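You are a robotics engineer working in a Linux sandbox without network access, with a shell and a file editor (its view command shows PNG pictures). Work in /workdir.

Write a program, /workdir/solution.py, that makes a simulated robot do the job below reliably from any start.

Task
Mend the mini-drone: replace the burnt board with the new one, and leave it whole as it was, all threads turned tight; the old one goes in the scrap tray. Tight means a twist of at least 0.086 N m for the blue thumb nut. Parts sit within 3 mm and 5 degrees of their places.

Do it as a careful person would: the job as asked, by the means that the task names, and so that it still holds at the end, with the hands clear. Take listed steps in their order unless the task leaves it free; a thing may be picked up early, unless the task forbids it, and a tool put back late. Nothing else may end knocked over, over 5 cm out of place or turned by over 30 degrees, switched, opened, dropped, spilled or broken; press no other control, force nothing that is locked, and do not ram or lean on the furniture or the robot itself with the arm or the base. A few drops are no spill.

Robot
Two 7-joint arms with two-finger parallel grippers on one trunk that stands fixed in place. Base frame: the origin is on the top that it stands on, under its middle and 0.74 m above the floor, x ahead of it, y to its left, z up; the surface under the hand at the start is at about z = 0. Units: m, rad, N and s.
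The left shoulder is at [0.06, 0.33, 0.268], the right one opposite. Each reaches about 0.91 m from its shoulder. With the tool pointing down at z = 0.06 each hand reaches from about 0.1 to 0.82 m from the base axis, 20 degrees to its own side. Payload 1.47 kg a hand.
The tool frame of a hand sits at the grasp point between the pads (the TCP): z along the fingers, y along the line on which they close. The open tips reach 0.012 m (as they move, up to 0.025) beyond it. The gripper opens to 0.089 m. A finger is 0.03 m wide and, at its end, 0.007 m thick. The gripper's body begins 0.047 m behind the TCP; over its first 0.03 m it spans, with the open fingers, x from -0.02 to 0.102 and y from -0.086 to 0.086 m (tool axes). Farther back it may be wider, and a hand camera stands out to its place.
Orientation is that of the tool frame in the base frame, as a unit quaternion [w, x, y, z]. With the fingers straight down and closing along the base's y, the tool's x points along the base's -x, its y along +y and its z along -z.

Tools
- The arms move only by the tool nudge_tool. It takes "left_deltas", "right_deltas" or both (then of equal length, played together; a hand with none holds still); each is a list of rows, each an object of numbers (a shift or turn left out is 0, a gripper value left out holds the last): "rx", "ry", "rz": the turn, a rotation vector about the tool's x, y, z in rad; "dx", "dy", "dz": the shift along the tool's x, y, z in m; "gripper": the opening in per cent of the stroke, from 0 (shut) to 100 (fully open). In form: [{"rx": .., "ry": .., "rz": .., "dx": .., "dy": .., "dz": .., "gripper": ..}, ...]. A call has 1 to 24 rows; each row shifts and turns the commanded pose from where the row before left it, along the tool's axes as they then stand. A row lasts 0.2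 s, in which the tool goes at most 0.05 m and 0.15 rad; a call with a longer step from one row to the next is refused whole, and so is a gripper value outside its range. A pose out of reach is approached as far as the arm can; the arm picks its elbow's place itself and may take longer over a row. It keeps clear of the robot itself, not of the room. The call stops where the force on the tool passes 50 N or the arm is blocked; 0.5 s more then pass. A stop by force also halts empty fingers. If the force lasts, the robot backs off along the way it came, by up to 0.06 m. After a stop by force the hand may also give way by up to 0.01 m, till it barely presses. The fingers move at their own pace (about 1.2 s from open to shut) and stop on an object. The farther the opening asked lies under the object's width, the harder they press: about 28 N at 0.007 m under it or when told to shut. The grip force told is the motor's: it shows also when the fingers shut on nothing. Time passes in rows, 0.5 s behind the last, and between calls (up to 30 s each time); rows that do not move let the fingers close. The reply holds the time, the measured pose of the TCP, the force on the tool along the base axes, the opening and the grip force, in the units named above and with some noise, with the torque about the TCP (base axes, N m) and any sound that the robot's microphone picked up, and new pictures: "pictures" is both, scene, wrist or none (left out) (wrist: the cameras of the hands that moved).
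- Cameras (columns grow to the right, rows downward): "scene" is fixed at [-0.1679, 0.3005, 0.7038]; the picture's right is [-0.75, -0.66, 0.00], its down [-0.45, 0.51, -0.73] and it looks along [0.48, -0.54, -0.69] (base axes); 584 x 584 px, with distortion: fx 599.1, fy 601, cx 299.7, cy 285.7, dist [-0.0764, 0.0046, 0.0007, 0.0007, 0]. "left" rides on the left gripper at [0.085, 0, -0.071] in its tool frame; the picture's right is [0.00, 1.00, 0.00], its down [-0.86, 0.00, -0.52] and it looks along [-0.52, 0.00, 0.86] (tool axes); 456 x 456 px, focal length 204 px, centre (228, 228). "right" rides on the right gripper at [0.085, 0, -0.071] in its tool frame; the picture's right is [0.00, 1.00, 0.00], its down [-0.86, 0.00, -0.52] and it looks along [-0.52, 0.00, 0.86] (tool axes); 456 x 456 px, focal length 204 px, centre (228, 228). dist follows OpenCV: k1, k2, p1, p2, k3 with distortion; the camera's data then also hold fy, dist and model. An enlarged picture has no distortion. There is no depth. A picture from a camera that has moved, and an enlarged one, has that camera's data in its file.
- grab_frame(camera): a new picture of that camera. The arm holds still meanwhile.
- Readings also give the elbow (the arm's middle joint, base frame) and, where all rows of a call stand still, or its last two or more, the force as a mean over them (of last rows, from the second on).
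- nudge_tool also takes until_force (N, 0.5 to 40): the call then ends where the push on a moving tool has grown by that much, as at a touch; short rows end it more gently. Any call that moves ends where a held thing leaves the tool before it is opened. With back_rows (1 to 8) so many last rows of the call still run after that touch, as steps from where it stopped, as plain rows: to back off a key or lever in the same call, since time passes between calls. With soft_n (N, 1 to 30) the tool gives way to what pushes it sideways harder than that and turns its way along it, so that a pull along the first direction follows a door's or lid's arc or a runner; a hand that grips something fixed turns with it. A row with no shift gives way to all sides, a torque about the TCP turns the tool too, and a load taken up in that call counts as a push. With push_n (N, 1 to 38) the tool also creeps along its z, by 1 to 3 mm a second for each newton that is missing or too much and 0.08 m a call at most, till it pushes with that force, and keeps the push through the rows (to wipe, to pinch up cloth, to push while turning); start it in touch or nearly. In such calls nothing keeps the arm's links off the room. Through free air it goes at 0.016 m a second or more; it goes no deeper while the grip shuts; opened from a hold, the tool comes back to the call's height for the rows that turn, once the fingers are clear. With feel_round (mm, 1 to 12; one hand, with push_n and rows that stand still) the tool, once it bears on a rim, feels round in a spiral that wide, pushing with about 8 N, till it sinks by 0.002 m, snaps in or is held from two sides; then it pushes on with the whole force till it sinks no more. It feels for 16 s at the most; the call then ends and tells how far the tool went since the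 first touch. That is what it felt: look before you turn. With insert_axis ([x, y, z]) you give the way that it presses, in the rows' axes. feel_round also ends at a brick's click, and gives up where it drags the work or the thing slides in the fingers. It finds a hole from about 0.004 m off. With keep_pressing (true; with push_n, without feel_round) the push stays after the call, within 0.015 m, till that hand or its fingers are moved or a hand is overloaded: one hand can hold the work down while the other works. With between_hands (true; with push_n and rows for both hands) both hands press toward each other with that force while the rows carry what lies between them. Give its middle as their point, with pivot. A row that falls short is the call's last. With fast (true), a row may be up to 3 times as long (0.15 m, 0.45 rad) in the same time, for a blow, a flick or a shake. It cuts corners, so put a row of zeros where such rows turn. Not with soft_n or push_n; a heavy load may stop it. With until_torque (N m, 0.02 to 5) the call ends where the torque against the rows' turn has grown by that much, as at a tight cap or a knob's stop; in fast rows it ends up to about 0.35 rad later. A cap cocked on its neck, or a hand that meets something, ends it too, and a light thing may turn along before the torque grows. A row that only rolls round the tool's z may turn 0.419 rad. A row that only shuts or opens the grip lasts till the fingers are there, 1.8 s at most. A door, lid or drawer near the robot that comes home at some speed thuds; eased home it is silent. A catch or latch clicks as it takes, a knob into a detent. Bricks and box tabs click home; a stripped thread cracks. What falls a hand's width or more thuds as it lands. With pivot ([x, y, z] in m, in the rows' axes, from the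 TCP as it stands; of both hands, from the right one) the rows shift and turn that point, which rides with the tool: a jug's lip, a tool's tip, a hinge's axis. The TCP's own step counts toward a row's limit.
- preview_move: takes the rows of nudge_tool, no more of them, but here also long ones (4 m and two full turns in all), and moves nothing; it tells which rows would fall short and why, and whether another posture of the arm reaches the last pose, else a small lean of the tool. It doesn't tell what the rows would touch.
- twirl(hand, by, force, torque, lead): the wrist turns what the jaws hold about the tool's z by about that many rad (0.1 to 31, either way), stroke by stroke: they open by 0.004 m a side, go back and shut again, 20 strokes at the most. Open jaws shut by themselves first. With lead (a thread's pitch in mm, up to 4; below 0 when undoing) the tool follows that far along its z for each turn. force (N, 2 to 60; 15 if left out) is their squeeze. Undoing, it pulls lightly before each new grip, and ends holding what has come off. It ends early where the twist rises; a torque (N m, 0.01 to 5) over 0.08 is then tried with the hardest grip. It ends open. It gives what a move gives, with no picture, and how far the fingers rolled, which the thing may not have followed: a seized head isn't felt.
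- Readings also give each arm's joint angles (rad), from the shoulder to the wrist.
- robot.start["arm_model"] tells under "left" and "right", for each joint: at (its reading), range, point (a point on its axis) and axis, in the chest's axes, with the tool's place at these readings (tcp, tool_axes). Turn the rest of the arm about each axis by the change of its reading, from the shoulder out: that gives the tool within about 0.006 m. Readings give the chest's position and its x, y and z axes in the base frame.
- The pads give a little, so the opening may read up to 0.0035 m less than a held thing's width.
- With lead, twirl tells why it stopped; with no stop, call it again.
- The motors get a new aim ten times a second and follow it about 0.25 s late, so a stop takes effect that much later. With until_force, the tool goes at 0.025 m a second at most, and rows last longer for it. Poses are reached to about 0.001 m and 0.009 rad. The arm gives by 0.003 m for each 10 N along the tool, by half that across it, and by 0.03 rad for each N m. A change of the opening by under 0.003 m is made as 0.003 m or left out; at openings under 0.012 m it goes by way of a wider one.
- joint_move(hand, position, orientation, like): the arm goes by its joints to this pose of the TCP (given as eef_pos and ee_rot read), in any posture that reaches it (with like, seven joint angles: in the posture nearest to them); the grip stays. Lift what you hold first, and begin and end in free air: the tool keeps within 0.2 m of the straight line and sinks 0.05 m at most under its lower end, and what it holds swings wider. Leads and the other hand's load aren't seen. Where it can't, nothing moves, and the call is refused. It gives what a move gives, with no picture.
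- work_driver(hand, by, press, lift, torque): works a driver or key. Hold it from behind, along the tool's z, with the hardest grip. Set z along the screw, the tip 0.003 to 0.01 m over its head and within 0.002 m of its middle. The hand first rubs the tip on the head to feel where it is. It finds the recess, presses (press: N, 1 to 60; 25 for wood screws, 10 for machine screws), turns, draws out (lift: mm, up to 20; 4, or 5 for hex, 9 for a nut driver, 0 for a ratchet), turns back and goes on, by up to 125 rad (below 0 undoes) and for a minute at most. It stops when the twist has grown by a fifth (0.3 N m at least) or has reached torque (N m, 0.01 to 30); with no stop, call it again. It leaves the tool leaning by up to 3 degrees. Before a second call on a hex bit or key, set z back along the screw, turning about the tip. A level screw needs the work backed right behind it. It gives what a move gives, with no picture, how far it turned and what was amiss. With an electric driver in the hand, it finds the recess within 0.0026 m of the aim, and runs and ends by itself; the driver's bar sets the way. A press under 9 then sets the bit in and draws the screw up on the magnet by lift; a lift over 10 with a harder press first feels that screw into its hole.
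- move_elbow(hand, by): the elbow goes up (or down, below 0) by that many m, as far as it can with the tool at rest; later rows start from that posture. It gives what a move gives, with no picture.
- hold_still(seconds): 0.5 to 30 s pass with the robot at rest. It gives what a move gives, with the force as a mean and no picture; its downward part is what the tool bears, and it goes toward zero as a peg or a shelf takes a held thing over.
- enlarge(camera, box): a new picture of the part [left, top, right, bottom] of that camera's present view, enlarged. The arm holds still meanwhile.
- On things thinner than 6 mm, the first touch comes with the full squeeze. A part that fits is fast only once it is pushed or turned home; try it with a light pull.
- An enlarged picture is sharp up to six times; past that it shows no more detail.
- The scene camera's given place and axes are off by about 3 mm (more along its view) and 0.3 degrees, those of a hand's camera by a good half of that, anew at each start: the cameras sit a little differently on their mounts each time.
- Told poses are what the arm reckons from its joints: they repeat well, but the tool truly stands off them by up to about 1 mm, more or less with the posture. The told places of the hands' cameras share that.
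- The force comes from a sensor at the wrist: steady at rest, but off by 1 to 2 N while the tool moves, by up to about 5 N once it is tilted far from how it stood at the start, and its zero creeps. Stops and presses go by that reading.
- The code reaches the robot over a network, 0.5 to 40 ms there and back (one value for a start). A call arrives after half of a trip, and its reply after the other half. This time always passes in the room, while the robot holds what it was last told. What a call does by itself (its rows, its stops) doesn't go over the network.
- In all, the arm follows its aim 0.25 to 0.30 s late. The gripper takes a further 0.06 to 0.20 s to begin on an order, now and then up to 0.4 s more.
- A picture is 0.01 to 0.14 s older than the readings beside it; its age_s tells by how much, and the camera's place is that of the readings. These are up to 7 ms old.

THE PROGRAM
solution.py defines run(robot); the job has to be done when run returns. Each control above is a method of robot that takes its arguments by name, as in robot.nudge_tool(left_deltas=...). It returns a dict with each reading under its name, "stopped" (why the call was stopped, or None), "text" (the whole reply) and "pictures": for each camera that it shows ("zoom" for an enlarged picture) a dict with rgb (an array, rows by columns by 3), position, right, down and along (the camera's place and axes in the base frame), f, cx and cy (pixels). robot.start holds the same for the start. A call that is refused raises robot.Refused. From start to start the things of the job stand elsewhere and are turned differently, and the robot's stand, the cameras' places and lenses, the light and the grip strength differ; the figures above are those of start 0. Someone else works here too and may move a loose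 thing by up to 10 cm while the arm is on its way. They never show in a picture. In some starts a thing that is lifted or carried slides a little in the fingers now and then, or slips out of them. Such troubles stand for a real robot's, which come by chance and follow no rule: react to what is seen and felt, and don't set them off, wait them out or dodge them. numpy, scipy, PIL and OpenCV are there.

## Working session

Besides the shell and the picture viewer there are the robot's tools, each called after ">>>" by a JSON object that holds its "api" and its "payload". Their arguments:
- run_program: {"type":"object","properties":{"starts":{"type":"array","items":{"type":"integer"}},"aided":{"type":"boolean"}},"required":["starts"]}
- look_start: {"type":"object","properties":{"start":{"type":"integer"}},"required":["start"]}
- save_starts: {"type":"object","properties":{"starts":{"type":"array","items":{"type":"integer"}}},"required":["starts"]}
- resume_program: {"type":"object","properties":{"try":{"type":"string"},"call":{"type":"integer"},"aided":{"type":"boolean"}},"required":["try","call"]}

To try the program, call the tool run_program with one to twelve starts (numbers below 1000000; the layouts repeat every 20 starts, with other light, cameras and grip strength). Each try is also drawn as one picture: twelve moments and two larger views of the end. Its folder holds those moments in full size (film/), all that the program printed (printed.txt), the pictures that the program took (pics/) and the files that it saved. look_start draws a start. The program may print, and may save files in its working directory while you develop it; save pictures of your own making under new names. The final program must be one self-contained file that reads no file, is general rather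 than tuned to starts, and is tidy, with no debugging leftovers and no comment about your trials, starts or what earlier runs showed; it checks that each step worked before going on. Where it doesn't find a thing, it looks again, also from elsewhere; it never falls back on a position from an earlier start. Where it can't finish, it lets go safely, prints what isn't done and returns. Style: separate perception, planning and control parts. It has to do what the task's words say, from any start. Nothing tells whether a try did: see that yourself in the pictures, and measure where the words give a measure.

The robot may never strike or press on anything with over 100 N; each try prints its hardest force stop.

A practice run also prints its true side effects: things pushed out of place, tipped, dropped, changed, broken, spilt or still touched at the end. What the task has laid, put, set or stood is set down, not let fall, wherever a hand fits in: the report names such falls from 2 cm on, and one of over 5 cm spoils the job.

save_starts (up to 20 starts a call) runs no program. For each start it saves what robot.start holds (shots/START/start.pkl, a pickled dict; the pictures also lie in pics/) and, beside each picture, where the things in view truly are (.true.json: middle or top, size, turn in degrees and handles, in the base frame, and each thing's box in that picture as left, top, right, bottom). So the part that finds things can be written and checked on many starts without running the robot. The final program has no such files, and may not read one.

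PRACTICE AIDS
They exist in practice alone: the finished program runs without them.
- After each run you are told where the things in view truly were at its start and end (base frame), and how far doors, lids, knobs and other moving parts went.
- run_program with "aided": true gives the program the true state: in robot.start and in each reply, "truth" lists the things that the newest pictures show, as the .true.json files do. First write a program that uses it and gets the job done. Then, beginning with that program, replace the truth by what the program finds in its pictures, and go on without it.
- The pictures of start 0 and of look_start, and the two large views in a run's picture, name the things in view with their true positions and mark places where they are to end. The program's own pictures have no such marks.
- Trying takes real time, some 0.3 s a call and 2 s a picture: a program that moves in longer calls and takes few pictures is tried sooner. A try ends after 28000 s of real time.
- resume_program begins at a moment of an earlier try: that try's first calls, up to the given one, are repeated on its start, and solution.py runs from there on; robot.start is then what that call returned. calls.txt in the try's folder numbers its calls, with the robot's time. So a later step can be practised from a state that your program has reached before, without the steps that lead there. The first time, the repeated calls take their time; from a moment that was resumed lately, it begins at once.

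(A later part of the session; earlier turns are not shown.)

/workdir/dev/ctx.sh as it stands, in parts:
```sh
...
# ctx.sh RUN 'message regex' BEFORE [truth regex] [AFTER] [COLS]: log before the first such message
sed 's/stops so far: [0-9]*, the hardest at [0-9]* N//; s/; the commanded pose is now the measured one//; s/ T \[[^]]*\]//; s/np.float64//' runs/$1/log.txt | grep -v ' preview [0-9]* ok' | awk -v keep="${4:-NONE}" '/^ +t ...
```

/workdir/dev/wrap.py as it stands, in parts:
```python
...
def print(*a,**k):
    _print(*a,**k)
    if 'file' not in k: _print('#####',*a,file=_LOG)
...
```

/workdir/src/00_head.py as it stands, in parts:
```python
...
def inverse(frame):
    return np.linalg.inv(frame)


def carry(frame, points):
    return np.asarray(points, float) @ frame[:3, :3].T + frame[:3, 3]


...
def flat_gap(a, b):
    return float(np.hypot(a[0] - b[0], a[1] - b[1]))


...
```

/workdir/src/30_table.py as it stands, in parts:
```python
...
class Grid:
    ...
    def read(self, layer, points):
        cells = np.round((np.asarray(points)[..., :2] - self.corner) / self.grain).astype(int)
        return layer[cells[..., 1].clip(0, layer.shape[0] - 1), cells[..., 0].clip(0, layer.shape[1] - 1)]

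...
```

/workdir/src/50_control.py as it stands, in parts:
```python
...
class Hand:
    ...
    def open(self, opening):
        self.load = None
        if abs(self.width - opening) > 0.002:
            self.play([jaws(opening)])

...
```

```bash
cd /workdir && cat dev/wrap.py; cat dev/lib.py; cat dev/maps.py; cat dev/v2.py; cat dev/x6.py; cat build.sh; cat dev/sub.py
```

```text
# ---- dev logging
import time as _time, pickle as _pickle
_LOG=open('log.txt','w',buffering=1); _N=[0]; _TRUTH={}
np.set_printoptions(precision=4,suppress=True,linewidth=200)
def log(*a): print(*a,file=_LOG)
def _p(F): return f"[{F[0,3]*1e3:.1f} {F[1,3]*1e3:.1f} {F[2,3]*1e3:.1f}] y{np.degrees(yaw_of(F)):.1f} t{np.degrees(tilt_of(F)):.1f}"
class _Proxy:
    def __init__(s,r): s.r=r; s.start=r.start; s.Refused=r.Refused
    def __getattr__(s,name):
        f=getattr(s.r,name)
        def call(**kw):
            rep=f(**kw); _N[0]+=1
            rows=kw.get('left_deltas',[]); o={k:v for k,v in kw.items() if k not in('left_deltas','right_deltas','orientation','like')}
            if name=='preview_move':
                m=re.search(r'fall short.*',rep['text']); log(_N[0],'preview',len(rows),m.group(0)[:150] if m else 'ok'); return rep
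            g=[round(r['gripper']) for r in rows if 'gripper' in r]
            ex=' | '.join(l for l in rep['text'].split('\n') if not l.startswith(('left_','right_','chest','t:','left joints','truth','picture')))[:260]
            if 'left_eef_pos' in rep:
                log(_N[0],name[:5],len(rows),g or '',o or '',f"t={rep['t']}",rep['left_eef_pos'],'q7',rep['left_joint angles'][6],'w',rep['left_grip_width'],'F',rep.get('left_mean force',rep['left_ft_force']),'T',rep['left_ft_torque'],ex,*((rep['right_eef_pos'],rep['right_ft_force']) if abs(rep['right_eef_pos'][2])<0.5 else ()))
            else: log(_N[0],name,o)
            for t in rep.get('truth') or []:
                if 'centre' in t and t['name'] in ('ducted frame','drone canopy','new board','burnt board','blue thumb nut') and rep.get('pictures'): log('      truth',t['name'],t['centre'],t['yaw'],t['tilt'],t['foot_top_z'])
            return rep
        return call
def _trace(owner,name,show):
    f=getattr(owner,name)
    def g(*a,**k):
        r=f(*a,**k); log('   ',name,show(a,r)); return r
    setattr(owner,name,g)
_fit=fit
def fit(views,model,guess,slack=FREE,reach=2.5*MM,axes=np.eye(3),with_mount=False):
    F,q=_fit(views,model,guess,slack,reach,axes,with_mount)
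    log('    fit',model.name,len(views),'from',_p(guess),'to',_p(F),round(float(q),2),views[0].mount*1e3 if with_mount else ''); return F,q
_trace(Bench,'check_grip',lambda a,r:(round(float(r)*1e3,2),a[0].hand.grip[:3,3]*1e3,np.degrees(np.arcsin(a[0].hand.grip[0,2])).round(1)))
_trace(Bench,'survey',lambda a,r:(_p(a[0].drone),a[0].layout.tray is not None and _p(a[0].layout.tray),a[0].layout.pad is not None and _p(a[0].layout.pad)))
_trace(Bench,'candidates',lambda a,r:[_p(f) for f in r])
_trace(Bench,'find_tray',lambda a,r:_p(r[0]))
_trace(Hand,'go',lambda a,r:((a[0].pose-a[1])[:3,3]*1e3).round(1).tolist()+((a[0].aim-a[1])[:3,3]*1e3).round(1).tolist())
_trace(Hand,'pull',lambda a,r:r)
_trace(Hand,'meets',lambda a,r:r)
_trace(Repair,'stroke',lambda a,r:(r,round(a[1].rise*1e3,2)))
_trace(Bench,'seat_error',lambda a,r:np.array(r)*[1e3,1e3,57.3])
_trace(Repair,'lower',lambda a,r:round(r*1e3,2))
_trace(Hand,'roll_room',lambda a,r:r)
_held=held_as
def held_as(part,tool):
    g=_held(part,tool); log('    held_as',g[:3,3]*1e3,np.degrees(np.arcsin(g[0,2])).round(1)); return g
_print=print
def print(*a,**k):
    _print(*a,**k)
    if 'file' not in k: _print('#####',*a,file=_LOG)
_run=run
def run(robot):
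    t=_time.time()
    _run(_Proxy(robot)); print('calls',_N[0],'wall',round(_time.time()-t))
import json,glob,sys,pickle,os
for _f in sorted(glob.glob('/workdir/src/*.py')): exec(open(_f).read())
np.set_printoptions(precision=2,suppress=True,linewidth=190)
def pic(run,n):
    ns=[int(l.split()[0]) for l in open(f'/workdir/runs/{run}/log.txt') if re.match(r'\d+ (enlarge|grab_frame)',l)]
    f=sorted((x for x in glob.glob(f'/workdir/runs/{run}/pics/*.png') if '/000_' not in x),key=lambda x:int(os.path.basename(x).split('_')[0]))[-len(ns):][ns.index(n)]; j=json.load(open(f[:-4]+'.json')); j['rgb']=cv2.imread(f)[...,::-1].copy(); return j
def P(F): return f"[{F[0,3]*1e3:.2f} {F[1,3]*1e3:.2f} {F[2,3]*1e3:.2f}] y{np.degrees(yaw_of(F)):.1f} t{np.degrees(tilt_of(F)):.1f}"
def calls(run):
    out={}
    for l in open(f'/workdir/runs/{run}/log.txt'):
        m=re.match(r'(\d+) .*t=([\d.]+) (\[[^\]]*\])',l)
        if m: out[int(m.group(1))]=np.array(eval(m.group(3)))
    return out
def overlay(view,model,F,scale=1):
    im=cv2.resize(view.rgb.clip(0,255).astype('u1'),None,fx=scale,fy=scale)
    e=find_edges(view,model,F,0.8*MM); ok=e[3]&(abs(edge_misses(view,F,e))<0.25e-3)
    for p,o in zip(view.project(carry(F,e[0])),ok): cv2.circle(im,tuple(((p+.5)*scale).astype(int)),1,(0,255,0) if o else (255,0,0),-1)
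    return im
def show(ims,cols=4,name='a'):
    ims=list(ims); h,w=ims[0].shape[:2]; ims=[cv2.resize(i.clip(0,255).astype('u1'),(w,h)) for i in ims]
    while len(ims)%cols and len(ims)>cols: ims.append(np.zeros_like(ims[0]))
    cv2.imwrite(f'/workdir/view/{name}.png',np.vstack([np.hstack(ims[i:i+cols]) for i in range(0,len(ims),cols)])[...,::-1])
exec(open('/workdir/dev/lib.py').read())
def layout_of(run,k=0):
    L=open(f'/workdir/runs/{run}/log.txt').read().split('\n')
    i=[i for i,l in enumerate(L) if l.startswith('    survey')][k]
    ns=[int(l.split()[0]) for l in L[:i] if re.match(r'\d+ grab_frame',l)][-2:]
    m=re.search(r"\[(.*?)\] y([-\d.]+)",L[i]); D=level(np.array(m.group(1).split(),float)*1e-3,np.radians(float(m.group(2))))
    vs=[View(pic(run,n)) for n in ns]
    for v in vs:
        h=Hand.__new__(Hand); h.width=STROKE; h.load=None
        h.pose=v.told@inverse(pose([0.085,0,-0.071],Rotation.from_matrix(np.array([[0,1,0],[-.857,0,-.515],[-.515,0,.857]]).T).as_matrix())); v.hide(h.hidden())
    return vs,D,Layout(vs,D)
def draw(vs,lay):
    rgb,shown=TABLE.flatten(vs[0],0); r2,s2=TABLE.flatten(vs[1],0)
    im=np.where(shown[...,None],rgb,r2*s2[...,None])*0.8
    im[lay.bare]=im[lay.bare]*0.6+[0,90,0]
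    im[lay.heights>0.05]=im[lay.heights>0.05]*0.6+[70,0,70]
    return np.ascontiguousarray(im.clip(0,255).astype('u1'))
if __name__=='__main__':
    ims=[]
    for s in (0,1,2,4,5,7,14,18):
        vs,D,lay=layout_of(f'019_start{s}'); im=draw(vs,lay)[::-1].copy(); cv2.putText(im,str(s),(5,25),0,1,(255,255,0),2); ims.append(im)
    show(ims,4)
exec(open('dev/lib.py').read())
def mount(run):
    l=[l for l in open(f'runs/{run}/log.txt') if 'fit canopy 5' in l][-1]; return np.array(l[l.rindex('[')+1:l.rindex(']')].split(),float)*1e-3
FLIP=pose([0,0,.012],turn([np.pi,0,0]))
sets=[('016_start7',(156,158),[0.439,-0.1376,0]),('016_start0',(281,283),[0.343,-0.0094,0]),('016_start0',(307,309),[0.174,-0.135,0.055])]
ims=[]
for bore in (2.2,2.4,2.55,2.7):
  NUT.bore=bore*1e-3
  for run,ns,p in sets:
    V=[View(pic(run,n),mount(run)) for n in ns]; out=[]
    H=[('up',level(p,0),LYING),('inv',level(p,0)@FLIP,LYING)]+[(f's{k}',level(np.add(p,[0,0,.006]),k*np.pi/4)@pose(axes=turn([0,np.pi/2,0]))@pose([0,0,-.006]),FREE) for k in range(8)]
    R=[(n,*fit(V,NUT,g,s)) for n,g,s in H]
    print(bore,run,[(n,round(float(q),2),round(carry(F,[0,0,.006])[2]*1e3,1)) for n,F,q in R[:2]+sorted(R[2:],key=lambda r:-r[2])[:2]])
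    if bore==2.55:
        F=max(R,key=lambda r:r[2])[1]; print(P(F)); ims+=[overlay(v,NUT,F) for v in V]
show(ims[::2]+ims[1::2],3)

def _run(robot):
    import random
    rnd=random.Random(int(abs(robot.start['pictures']['scene']['position'][0])*1e4))
    R=Repair(robot); hand,bench=R.hand,R.bench; R.look_over()
    NAMES={'first nut':'blue thumb nut','second nut':'blue thumb nut','canopy':'drone canopy','burnt board':'burnt board','new board':'new board'}
    known=[]
    def record(part):
        D=dict(name=part.name,mount=hand.mount,drone=bench.drone,at=hand.pose,wide=[],tiles=[],close=[]); T={}
        def keep(r):
            for t in r.get('truth') or []:
                if 'centre' in t: T[(t['name'],tuple(t['centre']))]=t
        def pic(r,key):
            keep(r); p=dict(r['pictures'][key]); p['hidden']=hand.hidden(); return p
        hand.shift([0,0,max(0,CRUISE-hand.pose[2,3])]); hand.open(STROKE)
        for place,yaw in SURVEYS[0]:
            hand.go(tool_pose(place,yaw)); D['wide'].append(pic(robot.grab_frame(camera='left'),'left'))
            D['tiles'].append(pic(robot.enlarge(camera='left',box=[114,40,342,268]),'zoom'))
        keep(robot.grab_frame(camera='scene'))
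        mine=[t for (n,c),t in T.items() if n==NAMES[part.name] and all(np.linalg.norm(np.subtract(c,k))>0.004 for k in known+[carry(n_.pose,[0,0,.006]) for n_ in bench.nuts if n_.mounted])]
        D['truth']=list(T.values()); D['mine']=mine[0] if mine else None
        if mine:
            t=mine[0]; known.append(t['centre']); c=np.array(t['centre'])
            rel=carry(inverse(bench.drone),c)
            print('DROP',part.name,t['centre'],'tilt',t['tilt'],'rel drone',(rel[:2]*1e3).round(),'hand z',D['at'][2,3].round(3),'dist',round(flat_gap(c,D['at'][:2,3]),3))
            for pair in lookouts(c,tool_yaw(hand.pose),bench.layout)[:12]:
                if hand.can_reach(*pair):
                    for stop in pair:
                        hand.go(stop,within=0.03); v=hand.look_at(c,part.model.size[0]+0.06)
                        D['close'].append(dict(rgb=v.rgb.astype('u1'),position=v.told[:3,3],right=v.told[:3,0],down=v.told[:3,1],along=v.told[:3,2],f=v.focal[0],cx=v.centre[0]+.5,cy=v.centre[1]+.5,hidden=hand.hidden()))
                    break
        else: print('DROP',part.name,'not seen')
        _pickle.dump(D,open(part.name.replace(' ','_')+'.pkl','wb'))
    def drop(part,goal):
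        rows=rows_along(route(hand.aim,goal),0.025); k=rnd.randrange(max(1,len(rows)-2))
        rows=rows[:k+3]; rows[k]={**rows[k],**jaws(part.opening)}; hand.load=None; part.state=ASTRAY
        hand.play(rows); log('dropped at row',k,len(rows)); record(part)
    for part in (*bench.nuts,bench.canopy,bench.old_board,bench.new_board):
        try:
            R.pick(part)
            if part is bench.old_board: goal=tool_pose(bench.layout.tray[:3,3]+[0,0,.11],tool_yaw(hand.pose))
            elif part is bench.new_board: goal=tool_pose(bench.drone[:3,3]+[0,0,.11],tool_yaw(hand.pose))
            else:
                spot=bench.layout.spot_for(0.03,bench.drone[:2,3],[(bench.drone[:2,3],0.125)]+[(np.array(k),0.05) for k in known])
                goal=tool_pose(spot+[0,0,0.075],tool_yaw(hand.pose))
            drop(part,goal)
        except (Trouble,robot.Refused) as e:
            print('FAIL',part.name,e); R.back_off()
            if part.mounted: break
#!/bin/sh
# ./build.sh [dev/extra.py ...] : src/*.py (+ extras) -> solution.py
cd /workdir && cat src/*.py "$@" > solution.py && python -m py_compile solution.py && wc -l solution.py
def sub(f,*pairs):
    f='/workdir/'+f; s=open(f).read()
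    for a,b in zip(pairs[::2],pairs[1::2]):
        assert s.count(a)==1,(f,a,s.count(a)); s=s.replace(a,b)
    open(f,'w').write(s)
def between(f,a,b,new):
    f='/workdir/'+f; s=open(f).read(); i=s.index(a); j=s.index(b,i) if b else len(s)
    open(f,'w').write(s[:i]+new+s[j:])
```

View /workdir/start0/pics/000_scene.png

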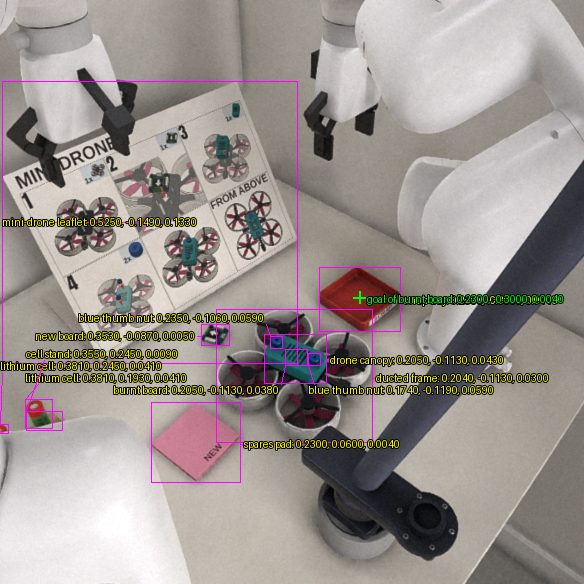

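```bash
cd /workdir && for s in 0 2 5 16; do grep -B1 -A2 ' twirl ' runs/019_start$s/log.txt | sed -E 's/F \[[^]]*\] T/T/' | cut -c1-330 | head -9; echo; done
```

```text
386 nudge 9 [29]  t=628.2 [0.1748, -0.1188, 0.081] q7 2.485 w 0.0257 T [0.05, -0.02, 0.0]  [0.2835, -0.1832, 0.0606] [-1.6, -0.6, 9.7]
387 twirl 0  {'hand': 'left', 'by': 1.5, 'force': 60, 'torque': 0.15, 'lead': 0.7} t=641.7 [0.1751, -0.1187, 0.0807] q7 2.306 w 0.0248 T [0.06, -0.05, -0.01] fingers rolled: 0.017 | strokes: 2 | stopped: the twist at the wrist rose to the torque asked for [0.2835, -0.1833, 0.0606] [-1.8, -0.3, 9.6]
388 nudge 1 [0]  t=643.0 [0.175, -0.1187, 0.0807] q7 2.306 w 0.0156 T [0.08, -0.02, 0.0]  [0.2835, -0.1833, 0.0606] [-1.5, -0.4, 9.8]
389 nudge 24  {'until_torque': 0.11} t=643.9 [0.175, -0.1187, 0.0807] q7 2.288 w 0.0156 T [0.07, -0.02, -0.1] stopped in row 2 (left hand): the torque grew by the amount asked; the commanded pose is now the measured one [0.2835, -0.1833, 0.0606] [-1.8, -0.6, 9.8]
--
435 nudge 11 [29]  t=740.6 [0.2426, -0.1029, 0.0809] q7 2.442 w 0.0257 T [0.03, 0.0, -0.01]  [0.2838, -0.1838, 0.0505] [-1.3, -3.5, 9.3]
436 twirl 0  {'hand': 'left', 'by': 1.5, 'force': 60, 'torque': 0.15, 'lead': 0.7} t=755.1 [0.2453, -0.1021, 0.0814] q7 1.988 w 0.0248 T [0.06, 0.0, 0.0] fingers rolled: 0.297 | strokes: 2 | stopped: the twist at the wrist rose to the torque asked for [0.2832, -0.1832, 0.049] [-2.0, -2.1, 10.6]
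437 nudge 1 [0]  t=756.2 [0.2454, -0.1021, 0.0814] q7 1.988 w 0.0156 T [0.04, 0.0, -0.01]  [0.2832, -0.1831, 0.049] [-2.0, -2.0, 10.7]
438 nudge 24  {'until_torque': 0.11} t=757.2 [0.2457, -0.1019, 0.0814] q7 1.969 w 0.0156 T [0.08, 0.01, -0.13] stopped in row 3 (left hand): the torque grew by the amount asked; the commanded pose is now the measured one [0.2831, -0.183, 0.0489] [-1.8, -1.7, 10.1]

441 nudge 6 [29]  t=688.4 [0.3303, -0.1026, 0.0812] q7 2.676 w 0.026 T [0.13, 0.13, 0.0]  [0.3233, -0.1986, 0.053] [-0.8, -2.4, 10.2]
442 twirl 0  {'hand': 'left', 'by': 1.5, 'force': 60, 'torque': 0.15, 'lead': 0.7} t=696.0 [0.3312, -0.1021, 0.0812] q7 1.154 w 0.0248 T [0.1, 0.14, 0.0] fingers rolled: 1.501 | strokes: 2 [0.3222, -0.1982, 0.0526] [-1.4, -1.7, 9.4]
443 nudge 1 [0]  t=697.4 [0.3314, -0.1014, 0.0813] q7 1.154 w 0.0159 T [0.16, 0.12, 0.01]  [0.3222, -0.1982, 0.0526] [-1.5, -1.9, 9.4]
444 nudge 24  {'until_torque': 0.11} t=702.7 [0.3317, -0.101, 0.0812] q7 0.517 w 0.0159 T [0.06, 0.16, 0.02]  [0.3222, -0.1982, 0.0526] [-1.3, -2.0, 9.0]
--
453 nudge 5 [29]  t=721.8 [0.331, -0.1012, 0.0809] q7 2.745 w 0.0256 T [0.09, 0.17, 0.0]  [0.3221, -0.1983, 0.0523] [-1.1, -2.9, 9.5]
454 twirl 0  {'hand': 'left', 'by': 1.5, 'force': 60, 'torque': 0.15, 'lead': 0.7} t=736.8 [0.3324, -0.1023, 0.0811] q7 2.555 w 0.0248 T [0.11, 0.18, -0.01] fingers rolled: 0.803 | strokes: 2 | stopped: the twist at the wrist rose to the torque asked for [0.3228, -0.198, 0.0516] [-1.0, -2.5, 10.0]
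455 nudge 1 [0]  t=738.1 [0.3325, -0.1023, 0.0811] q7 2.555 w 0.0156 T [0.09, 0.18, 0.0]  [0.3228, -0.198, 0.0516] [-0.9, -2.4, 10.1]
456 nudge 24  {'until_torque': 0.11} t=739.0 [0.3324, -0.1023, 0.0811] q7 2.539 w 0.0156 T [0.13, 0.15, -0.11] stopped in row 3 (left hand): the torque grew by the amount asked; the commanded pose is now the measured one [0.3229, -0.1979, 0.0516] [-1.2, -2.3, 10.1]

485 nudge 9 [29]  t=779.8 [0.1786, -0.1589, 0.0804] q7 2.473 w 0.0257 T [-0.01, 0.02, -0.01]  [0.2732, -0.2492, 0.0582] [-1.7, 0.9, 10.0]
486 twirl 0  {'hand': 'left', 'by': 1.5, 'force': 60, 'torque': 0.15, 'lead': 0.7} t=801.3 [0.1784, -0.1587, 0.0803] q7 2.45 w 0.0247 T [0.0, -0.01, 0.0] fingers rolled: 0.052 | strokes: 3 | stopped: the twist at the wrist rose to the torque asked for [0.2732, -0.2493, 0.0582] [-1.6, 0.2, 10.4]
487 nudge 1 [0]  t=802.6 [0.1784, -0.1587, 0.0803] q7 2.45 w 0.0156 T [0.01, 0.0, -0.01]  [0.2732, -0.2493, 0.0582] [-1.6, 0.3, 10.4]
488 nudge 24  {'until_torque': 0.11} t=803.5 [0.1785, -0.1587, 0.0803] q7 2.442 w 0.0156 T [-0.02, -0.01, -0.03] stopped in row 2 (left hand): the torque grew by the amount asked; the commanded pose is now the measured one [0.2732, -0.2493, 0.0582] [-1.6, 0.2, 10.4]
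--
538 nudge 3 [29]  t=911.4 [0.244, -0.1586, 0.0805] q7 2.766 w 0.0257 T [0.01, -0.01, 0.0]  [0.2729, -0.2494, 0.0506] [0.1, -1.3, 5.3]
539 twirl 0  {'hand': 'left', 'by': 1.5, 'force': 60, 'torque': 0.15, 'lead': 0.7} t=933.4 [0.2451, -0.1569, 0.0802] q7 2.393 w 0.0247 T [-0.04, -0.02, -0.01] fingers rolled: 0.052 | strokes: 3 | stopped: the twist at the wrist rose to the torque asked for [0.273, -0.2496, 0.0483] [0.2, 0.0, 10.4]
540 nudge 1 [0]  t=934.7 [0.2452, -0.1569, 0.0802] q7 2.393 w 0.0156 T [-0.02, -0.07, -0.01]  [0.273, -0.2496, 0.0483] [0.1, 0.1, 10.4]
541 nudge 24  {'until_torque': 0.11} t=935.6 [0.2452, -0.1568, 0.0802] q7 2.379 w 0.0156 T [-0.08, -0.03, -0.1] stopped in row 2 (left hand): the torque grew by the amount asked; the commanded pose is now the measured one [0.273, -0.2496, 0.0482] [-0.4, -1.4, 8.4]

362 nudge 9 [29]  t=589.0 [0.2094, -0.1247, 0.0805] q7 2.496 w 0.0256 T [-0.01, 0.03, 0.0]  [0.3181, -0.1958, 0.0581] [-0.5, -1.4, 10.1]
363 twirl 0  {'hand': 'left', 'by': 1.5, 'force': 60, 'torque': 0.15, 'lead': 0.7} t=602.1 [0.2096, -0.124, 0.0805] q7 2.32 w 0.0248 T [0.0, 0.06, -0.01] fingers rolled: 0.035 | strokes: 2 | stopped: the twist at the wrist rose to the torque asked for [0.3188, -0.1955, 0.0581] [0.2, -0.6, 9.6]
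364 nudge 1 [0]  t=603.5 [0.2096, -0.124, 0.0805] q7 2.32 w 0.0155 T [0.02, 0.04, -0.01]  [0.3189, -0.1954, 0.0581] [0.4, -0.4, 9.5]
365 nudge 24  {'until_torque': 0.11} t=604.3 [0.2094, -0.1239, 0.0805] q7 2.311 w 0.0155 T [-0.03, 0.08, -0.1] stopped in row 2 (left hand): the torque grew by the amount asked; the commanded pose is now the measured one [0.3189, -0.1954, 0.058] [0.4, -0.2, 9.5]
--
411 nudge 10 [29]  t=695.8 [0.2718, -0.1116, 0.0808] q7 2.501 w 0.0256 T [-0.04, 0.02, -0.01]  [0.319, -0.1964, 0.0565] [1.4, -0.5, 10.1]
412 twirl 0  {'hand': 'left', 'by': 1.5, 'force': 60, 'torque': 0.15, 'lead': 0.7} t=709.4 [0.2715, -0.1109, 0.0806] q7 2.218 w 0.0248 T [-0.02, 0.04, 0.0] fingers rolled: 0.017 | strokes: 2 | stopped: the twist at the wrist rose to the torque asked for [0.3188, -0.1963, 0.0564] [1.2, -0.6, 9.8]
413 nudge 1 [0]  t=710.7 [0.2715, -0.1109, 0.0807] q7 2.218 w 0.0155 T [-0.03, 0.03, -0.01]  [0.3188, -0.1963, 0.0564] [1.3, -0.5, 9.9]
414 nudge 24  {'until_torque': 0.11} t=711.5 [0.2715, -0.1108, 0.0807] q7 2.211 w 0.0155 T [-0.02, 0.02, -0.11] stopped in row 2 (left hand): the torque grew by the amount asked; the commanded pose is now the measured one [0.3188, -0.1963, 0.0564] [1.3, -0.3, 9.9]
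```

```bash
cd /workdir && grep -h 'roll_room' runs/019_start*/log.txt | tr -d '\n' | sed 's/np.float64//g; s/roll_room//g' | sed -E 's/([0-9]\.[0-9]{2})[0-9]+/\1/g; s/ +/ /g' | cut -c1-1500; echo; cat dev/hold.py
```

```text
 [-2.73, 2.96] [-2.98, 2.71] [-0.01, 5.52] [-0.01, 5.52] [-0.64, 5.05] [-3.04, 2.65] [-0.19, 5.50] [-0.19, 5.50] [-2.92, 2.77] [-3.14, 2.55] [-0.17, 5.52] [-0.19, 5.50] [-2.28, 3.41] [-2.45, 3.24] [-2.89, 2.80] [-3.05, 2.64] [-0.03, 5.52] [-0.04, 5.52] [-2.76, 2.93] [-2.98, 2.71] [0.04, 5.52] [0.05, 5.52] [-2.40, 3.29] [-2.55, 3.15] [-0.05, 5.52] [-0.05, 5.52] [-2.27, 3.42] [-2.41, 3.28] [0.09, 5.52] [-0.06, 5.52] [-2.86, 2.83] [-2.32, 3.37] [-0.11, 5.52] [-0.13, 5.52] [-2.12, 3.57] [-3.08, 2.61] [-2.81, 2.88] [-2.26, 3.44] [-0.72, 4.89] [-0.59, 5.10] [-2.46, 3.23] [-2.61, 3.08]

import sys,re,glob,numpy as np
for f in sorted(glob.glob(f'/workdir/runs/{sys.argv[1]}_start*/log.txt')):
    seg=[];out=[];n=0;stops=0
    for l in open(f):
        if 'keep_pressing' in l: seg=[]; n=1; stops=0
        m=re.search(r't=[\d.]+ (\[[^]]*\]) q7.*(\[[^]]*\]) (\[[^]]*\])\s*$',l)
        if n and m:
            L,R,F=map(lambda s:np.array(eval(s)),m.groups())
            if L[2]<0.09: seg.append((L,R,F))
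            stops+='torque grew' in l
        if l.startswith('#####') and seg:
            L,R,F=map(np.array,zip(*seg)); out.append(f"L{((L[-1]-L[0])[:2]*1e3).round()} R{((R[-1]-R[0])*1e3).round()} F{F[:,:2].mean(0).round()} n{len(seg)} s{stops}"); seg=[]; stops=0
    print(f.split('/')[-2],' | '.join(out))
```

```bash
cd /workdir && cat > dev/d1.py <<'EOF'
exec(open('dev/lib.py').read())
for f in sorted(glob.glob('runs/018_start*/*.pkl'),key=lambda f:(os.path.basename(f),f)):
    D=pickle.load(open(f,'rb')); t=D['mine']
    if t is None: print(f[5:],None); continue
    c=np.array(t['centre']); print(f[8:-4],(c*1e3).round(),'tilt',t['tilt'],'rel',(carry(inverse(D['drone']),c)[:2]*1e3).round(),'dist',round(flat_gap(c,D['at'][:2,3]),3),len(D['close']))
print(t)
EOF
python dev/d1.py; grep -h -i 'slip\|fell\|drop' runs/016_start*/report.txt runs/016_start*/*.txt 2>/dev/null | grep -v '^[0-9]* nudge' | sort | uniq -c | cut -c1-250 | head; ls runs/016_start7
```

```text
_start11/burnt_board [ 270. -117.   48.] tilt 5 rel [-0.  1.] dist 0.046 2
_start18/burnt_board [ 282. -119.   38.] tilt 0 rel [0. 1.] dist 0.001 2
_start8/burnt_board [ 281. -168.   36.] tilt 6 rel [15. 39.] dist 0.048 2
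_start10/canopy [267. -70.  43.] tilt 0 rel [-44. -48.] dist 0.056 2
_start11/canopy [ 296. -183.   42.] tilt 3 rel [-29.  66.] dist 0.054 2
_start12/canopy [ 230. -121.   43.] tilt 0 rel [ 0. -0.] dist 0.023 2
_start18/canopy [291. -47.  42.] tilt 178 rel [ -6. -72.] dist 0.043 2
_start4/canopy [ 209. -111.   43.] tilt 0 rel [-22. -36.] dist 0.044 2
_start8/canopy [340. -85.  43.] tilt 0 rel [-56. -34.] dist 0.045 2
_start10/first_nut [357.   6.   6.] tilt 180 rel [-126. -118.] dist 0.024 2
_start11/first_nut [310.  26.   6.] tilt 0 rel [ -22. -146.] dist 0.029 2
_start12/first_nut [236. -80.  36.] tilt 0 rel [  0. -40.] dist 0.045 2
_start15/first_nut [ 224. -165.   61.] tilt 90 rel [-13.   9.] dist 0.048 2
_start18/first_nut [ 329. -259.    6.] tilt 0 rel [-65. 134.] dist 0.028 2
_start4/first_nut [170. -95.   8.] tilt 90 rel [ 19. -52.] dist 0.033 2
_start8/first_nut [315.  18.   6.] tilt 0 rel [ -18. -146.] dist 0.029 2
_start11/new_board [170.  16.   5.] tilt 180 rel [  98. -132.] dist 0.07 2
_start18/new_board [221. -43.  36.] tilt 5 rel [ 58. -74.] dist 0.046 2
_start8/new_board [259. -80.  36.] tilt 5 rel [ 23. -48.] dist 0.054 2
_start10/second_nut [ 354. -270.    6.] tilt 0 rel [-89. 158.] dist 0.007 2
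_start11/second_nut [ 280. -133.   59.] tilt 180 rel [-13.  17.] dist 0.045 2
_start12/second_nut [278. -49.   6.] tilt 180 rel [-38. -77.] dist 0.093 2
_start18/second_nut [334.  59.   8.] tilt 90 rel [ -41. -179.] dist 0.01 2
_start4/second_nut [ 220. -147.   63.] tilt 0 rel [-31.  -0.] dist 0.024 2
_start8/second_nut [ 332. -279.    6.] tilt 180 rel [-42. 155.] dist 0.03 2
{'name': 'blue thumb nut', 'centre': [0.332, -0.279, 0.006], 'size': [0.016, 0.016, 0.012], 'yaw': -165.0, 'tilt': 180, 'foot_top_z': [0.0, 0.012]}
      1 ##### take off the second nut: the second nut slipped out of the fingers
      1 take off the second nut: the second nut slipped out of the fingers
calls.txt
film
film.png
log.txt
pics
printed.txt
solution.py
```

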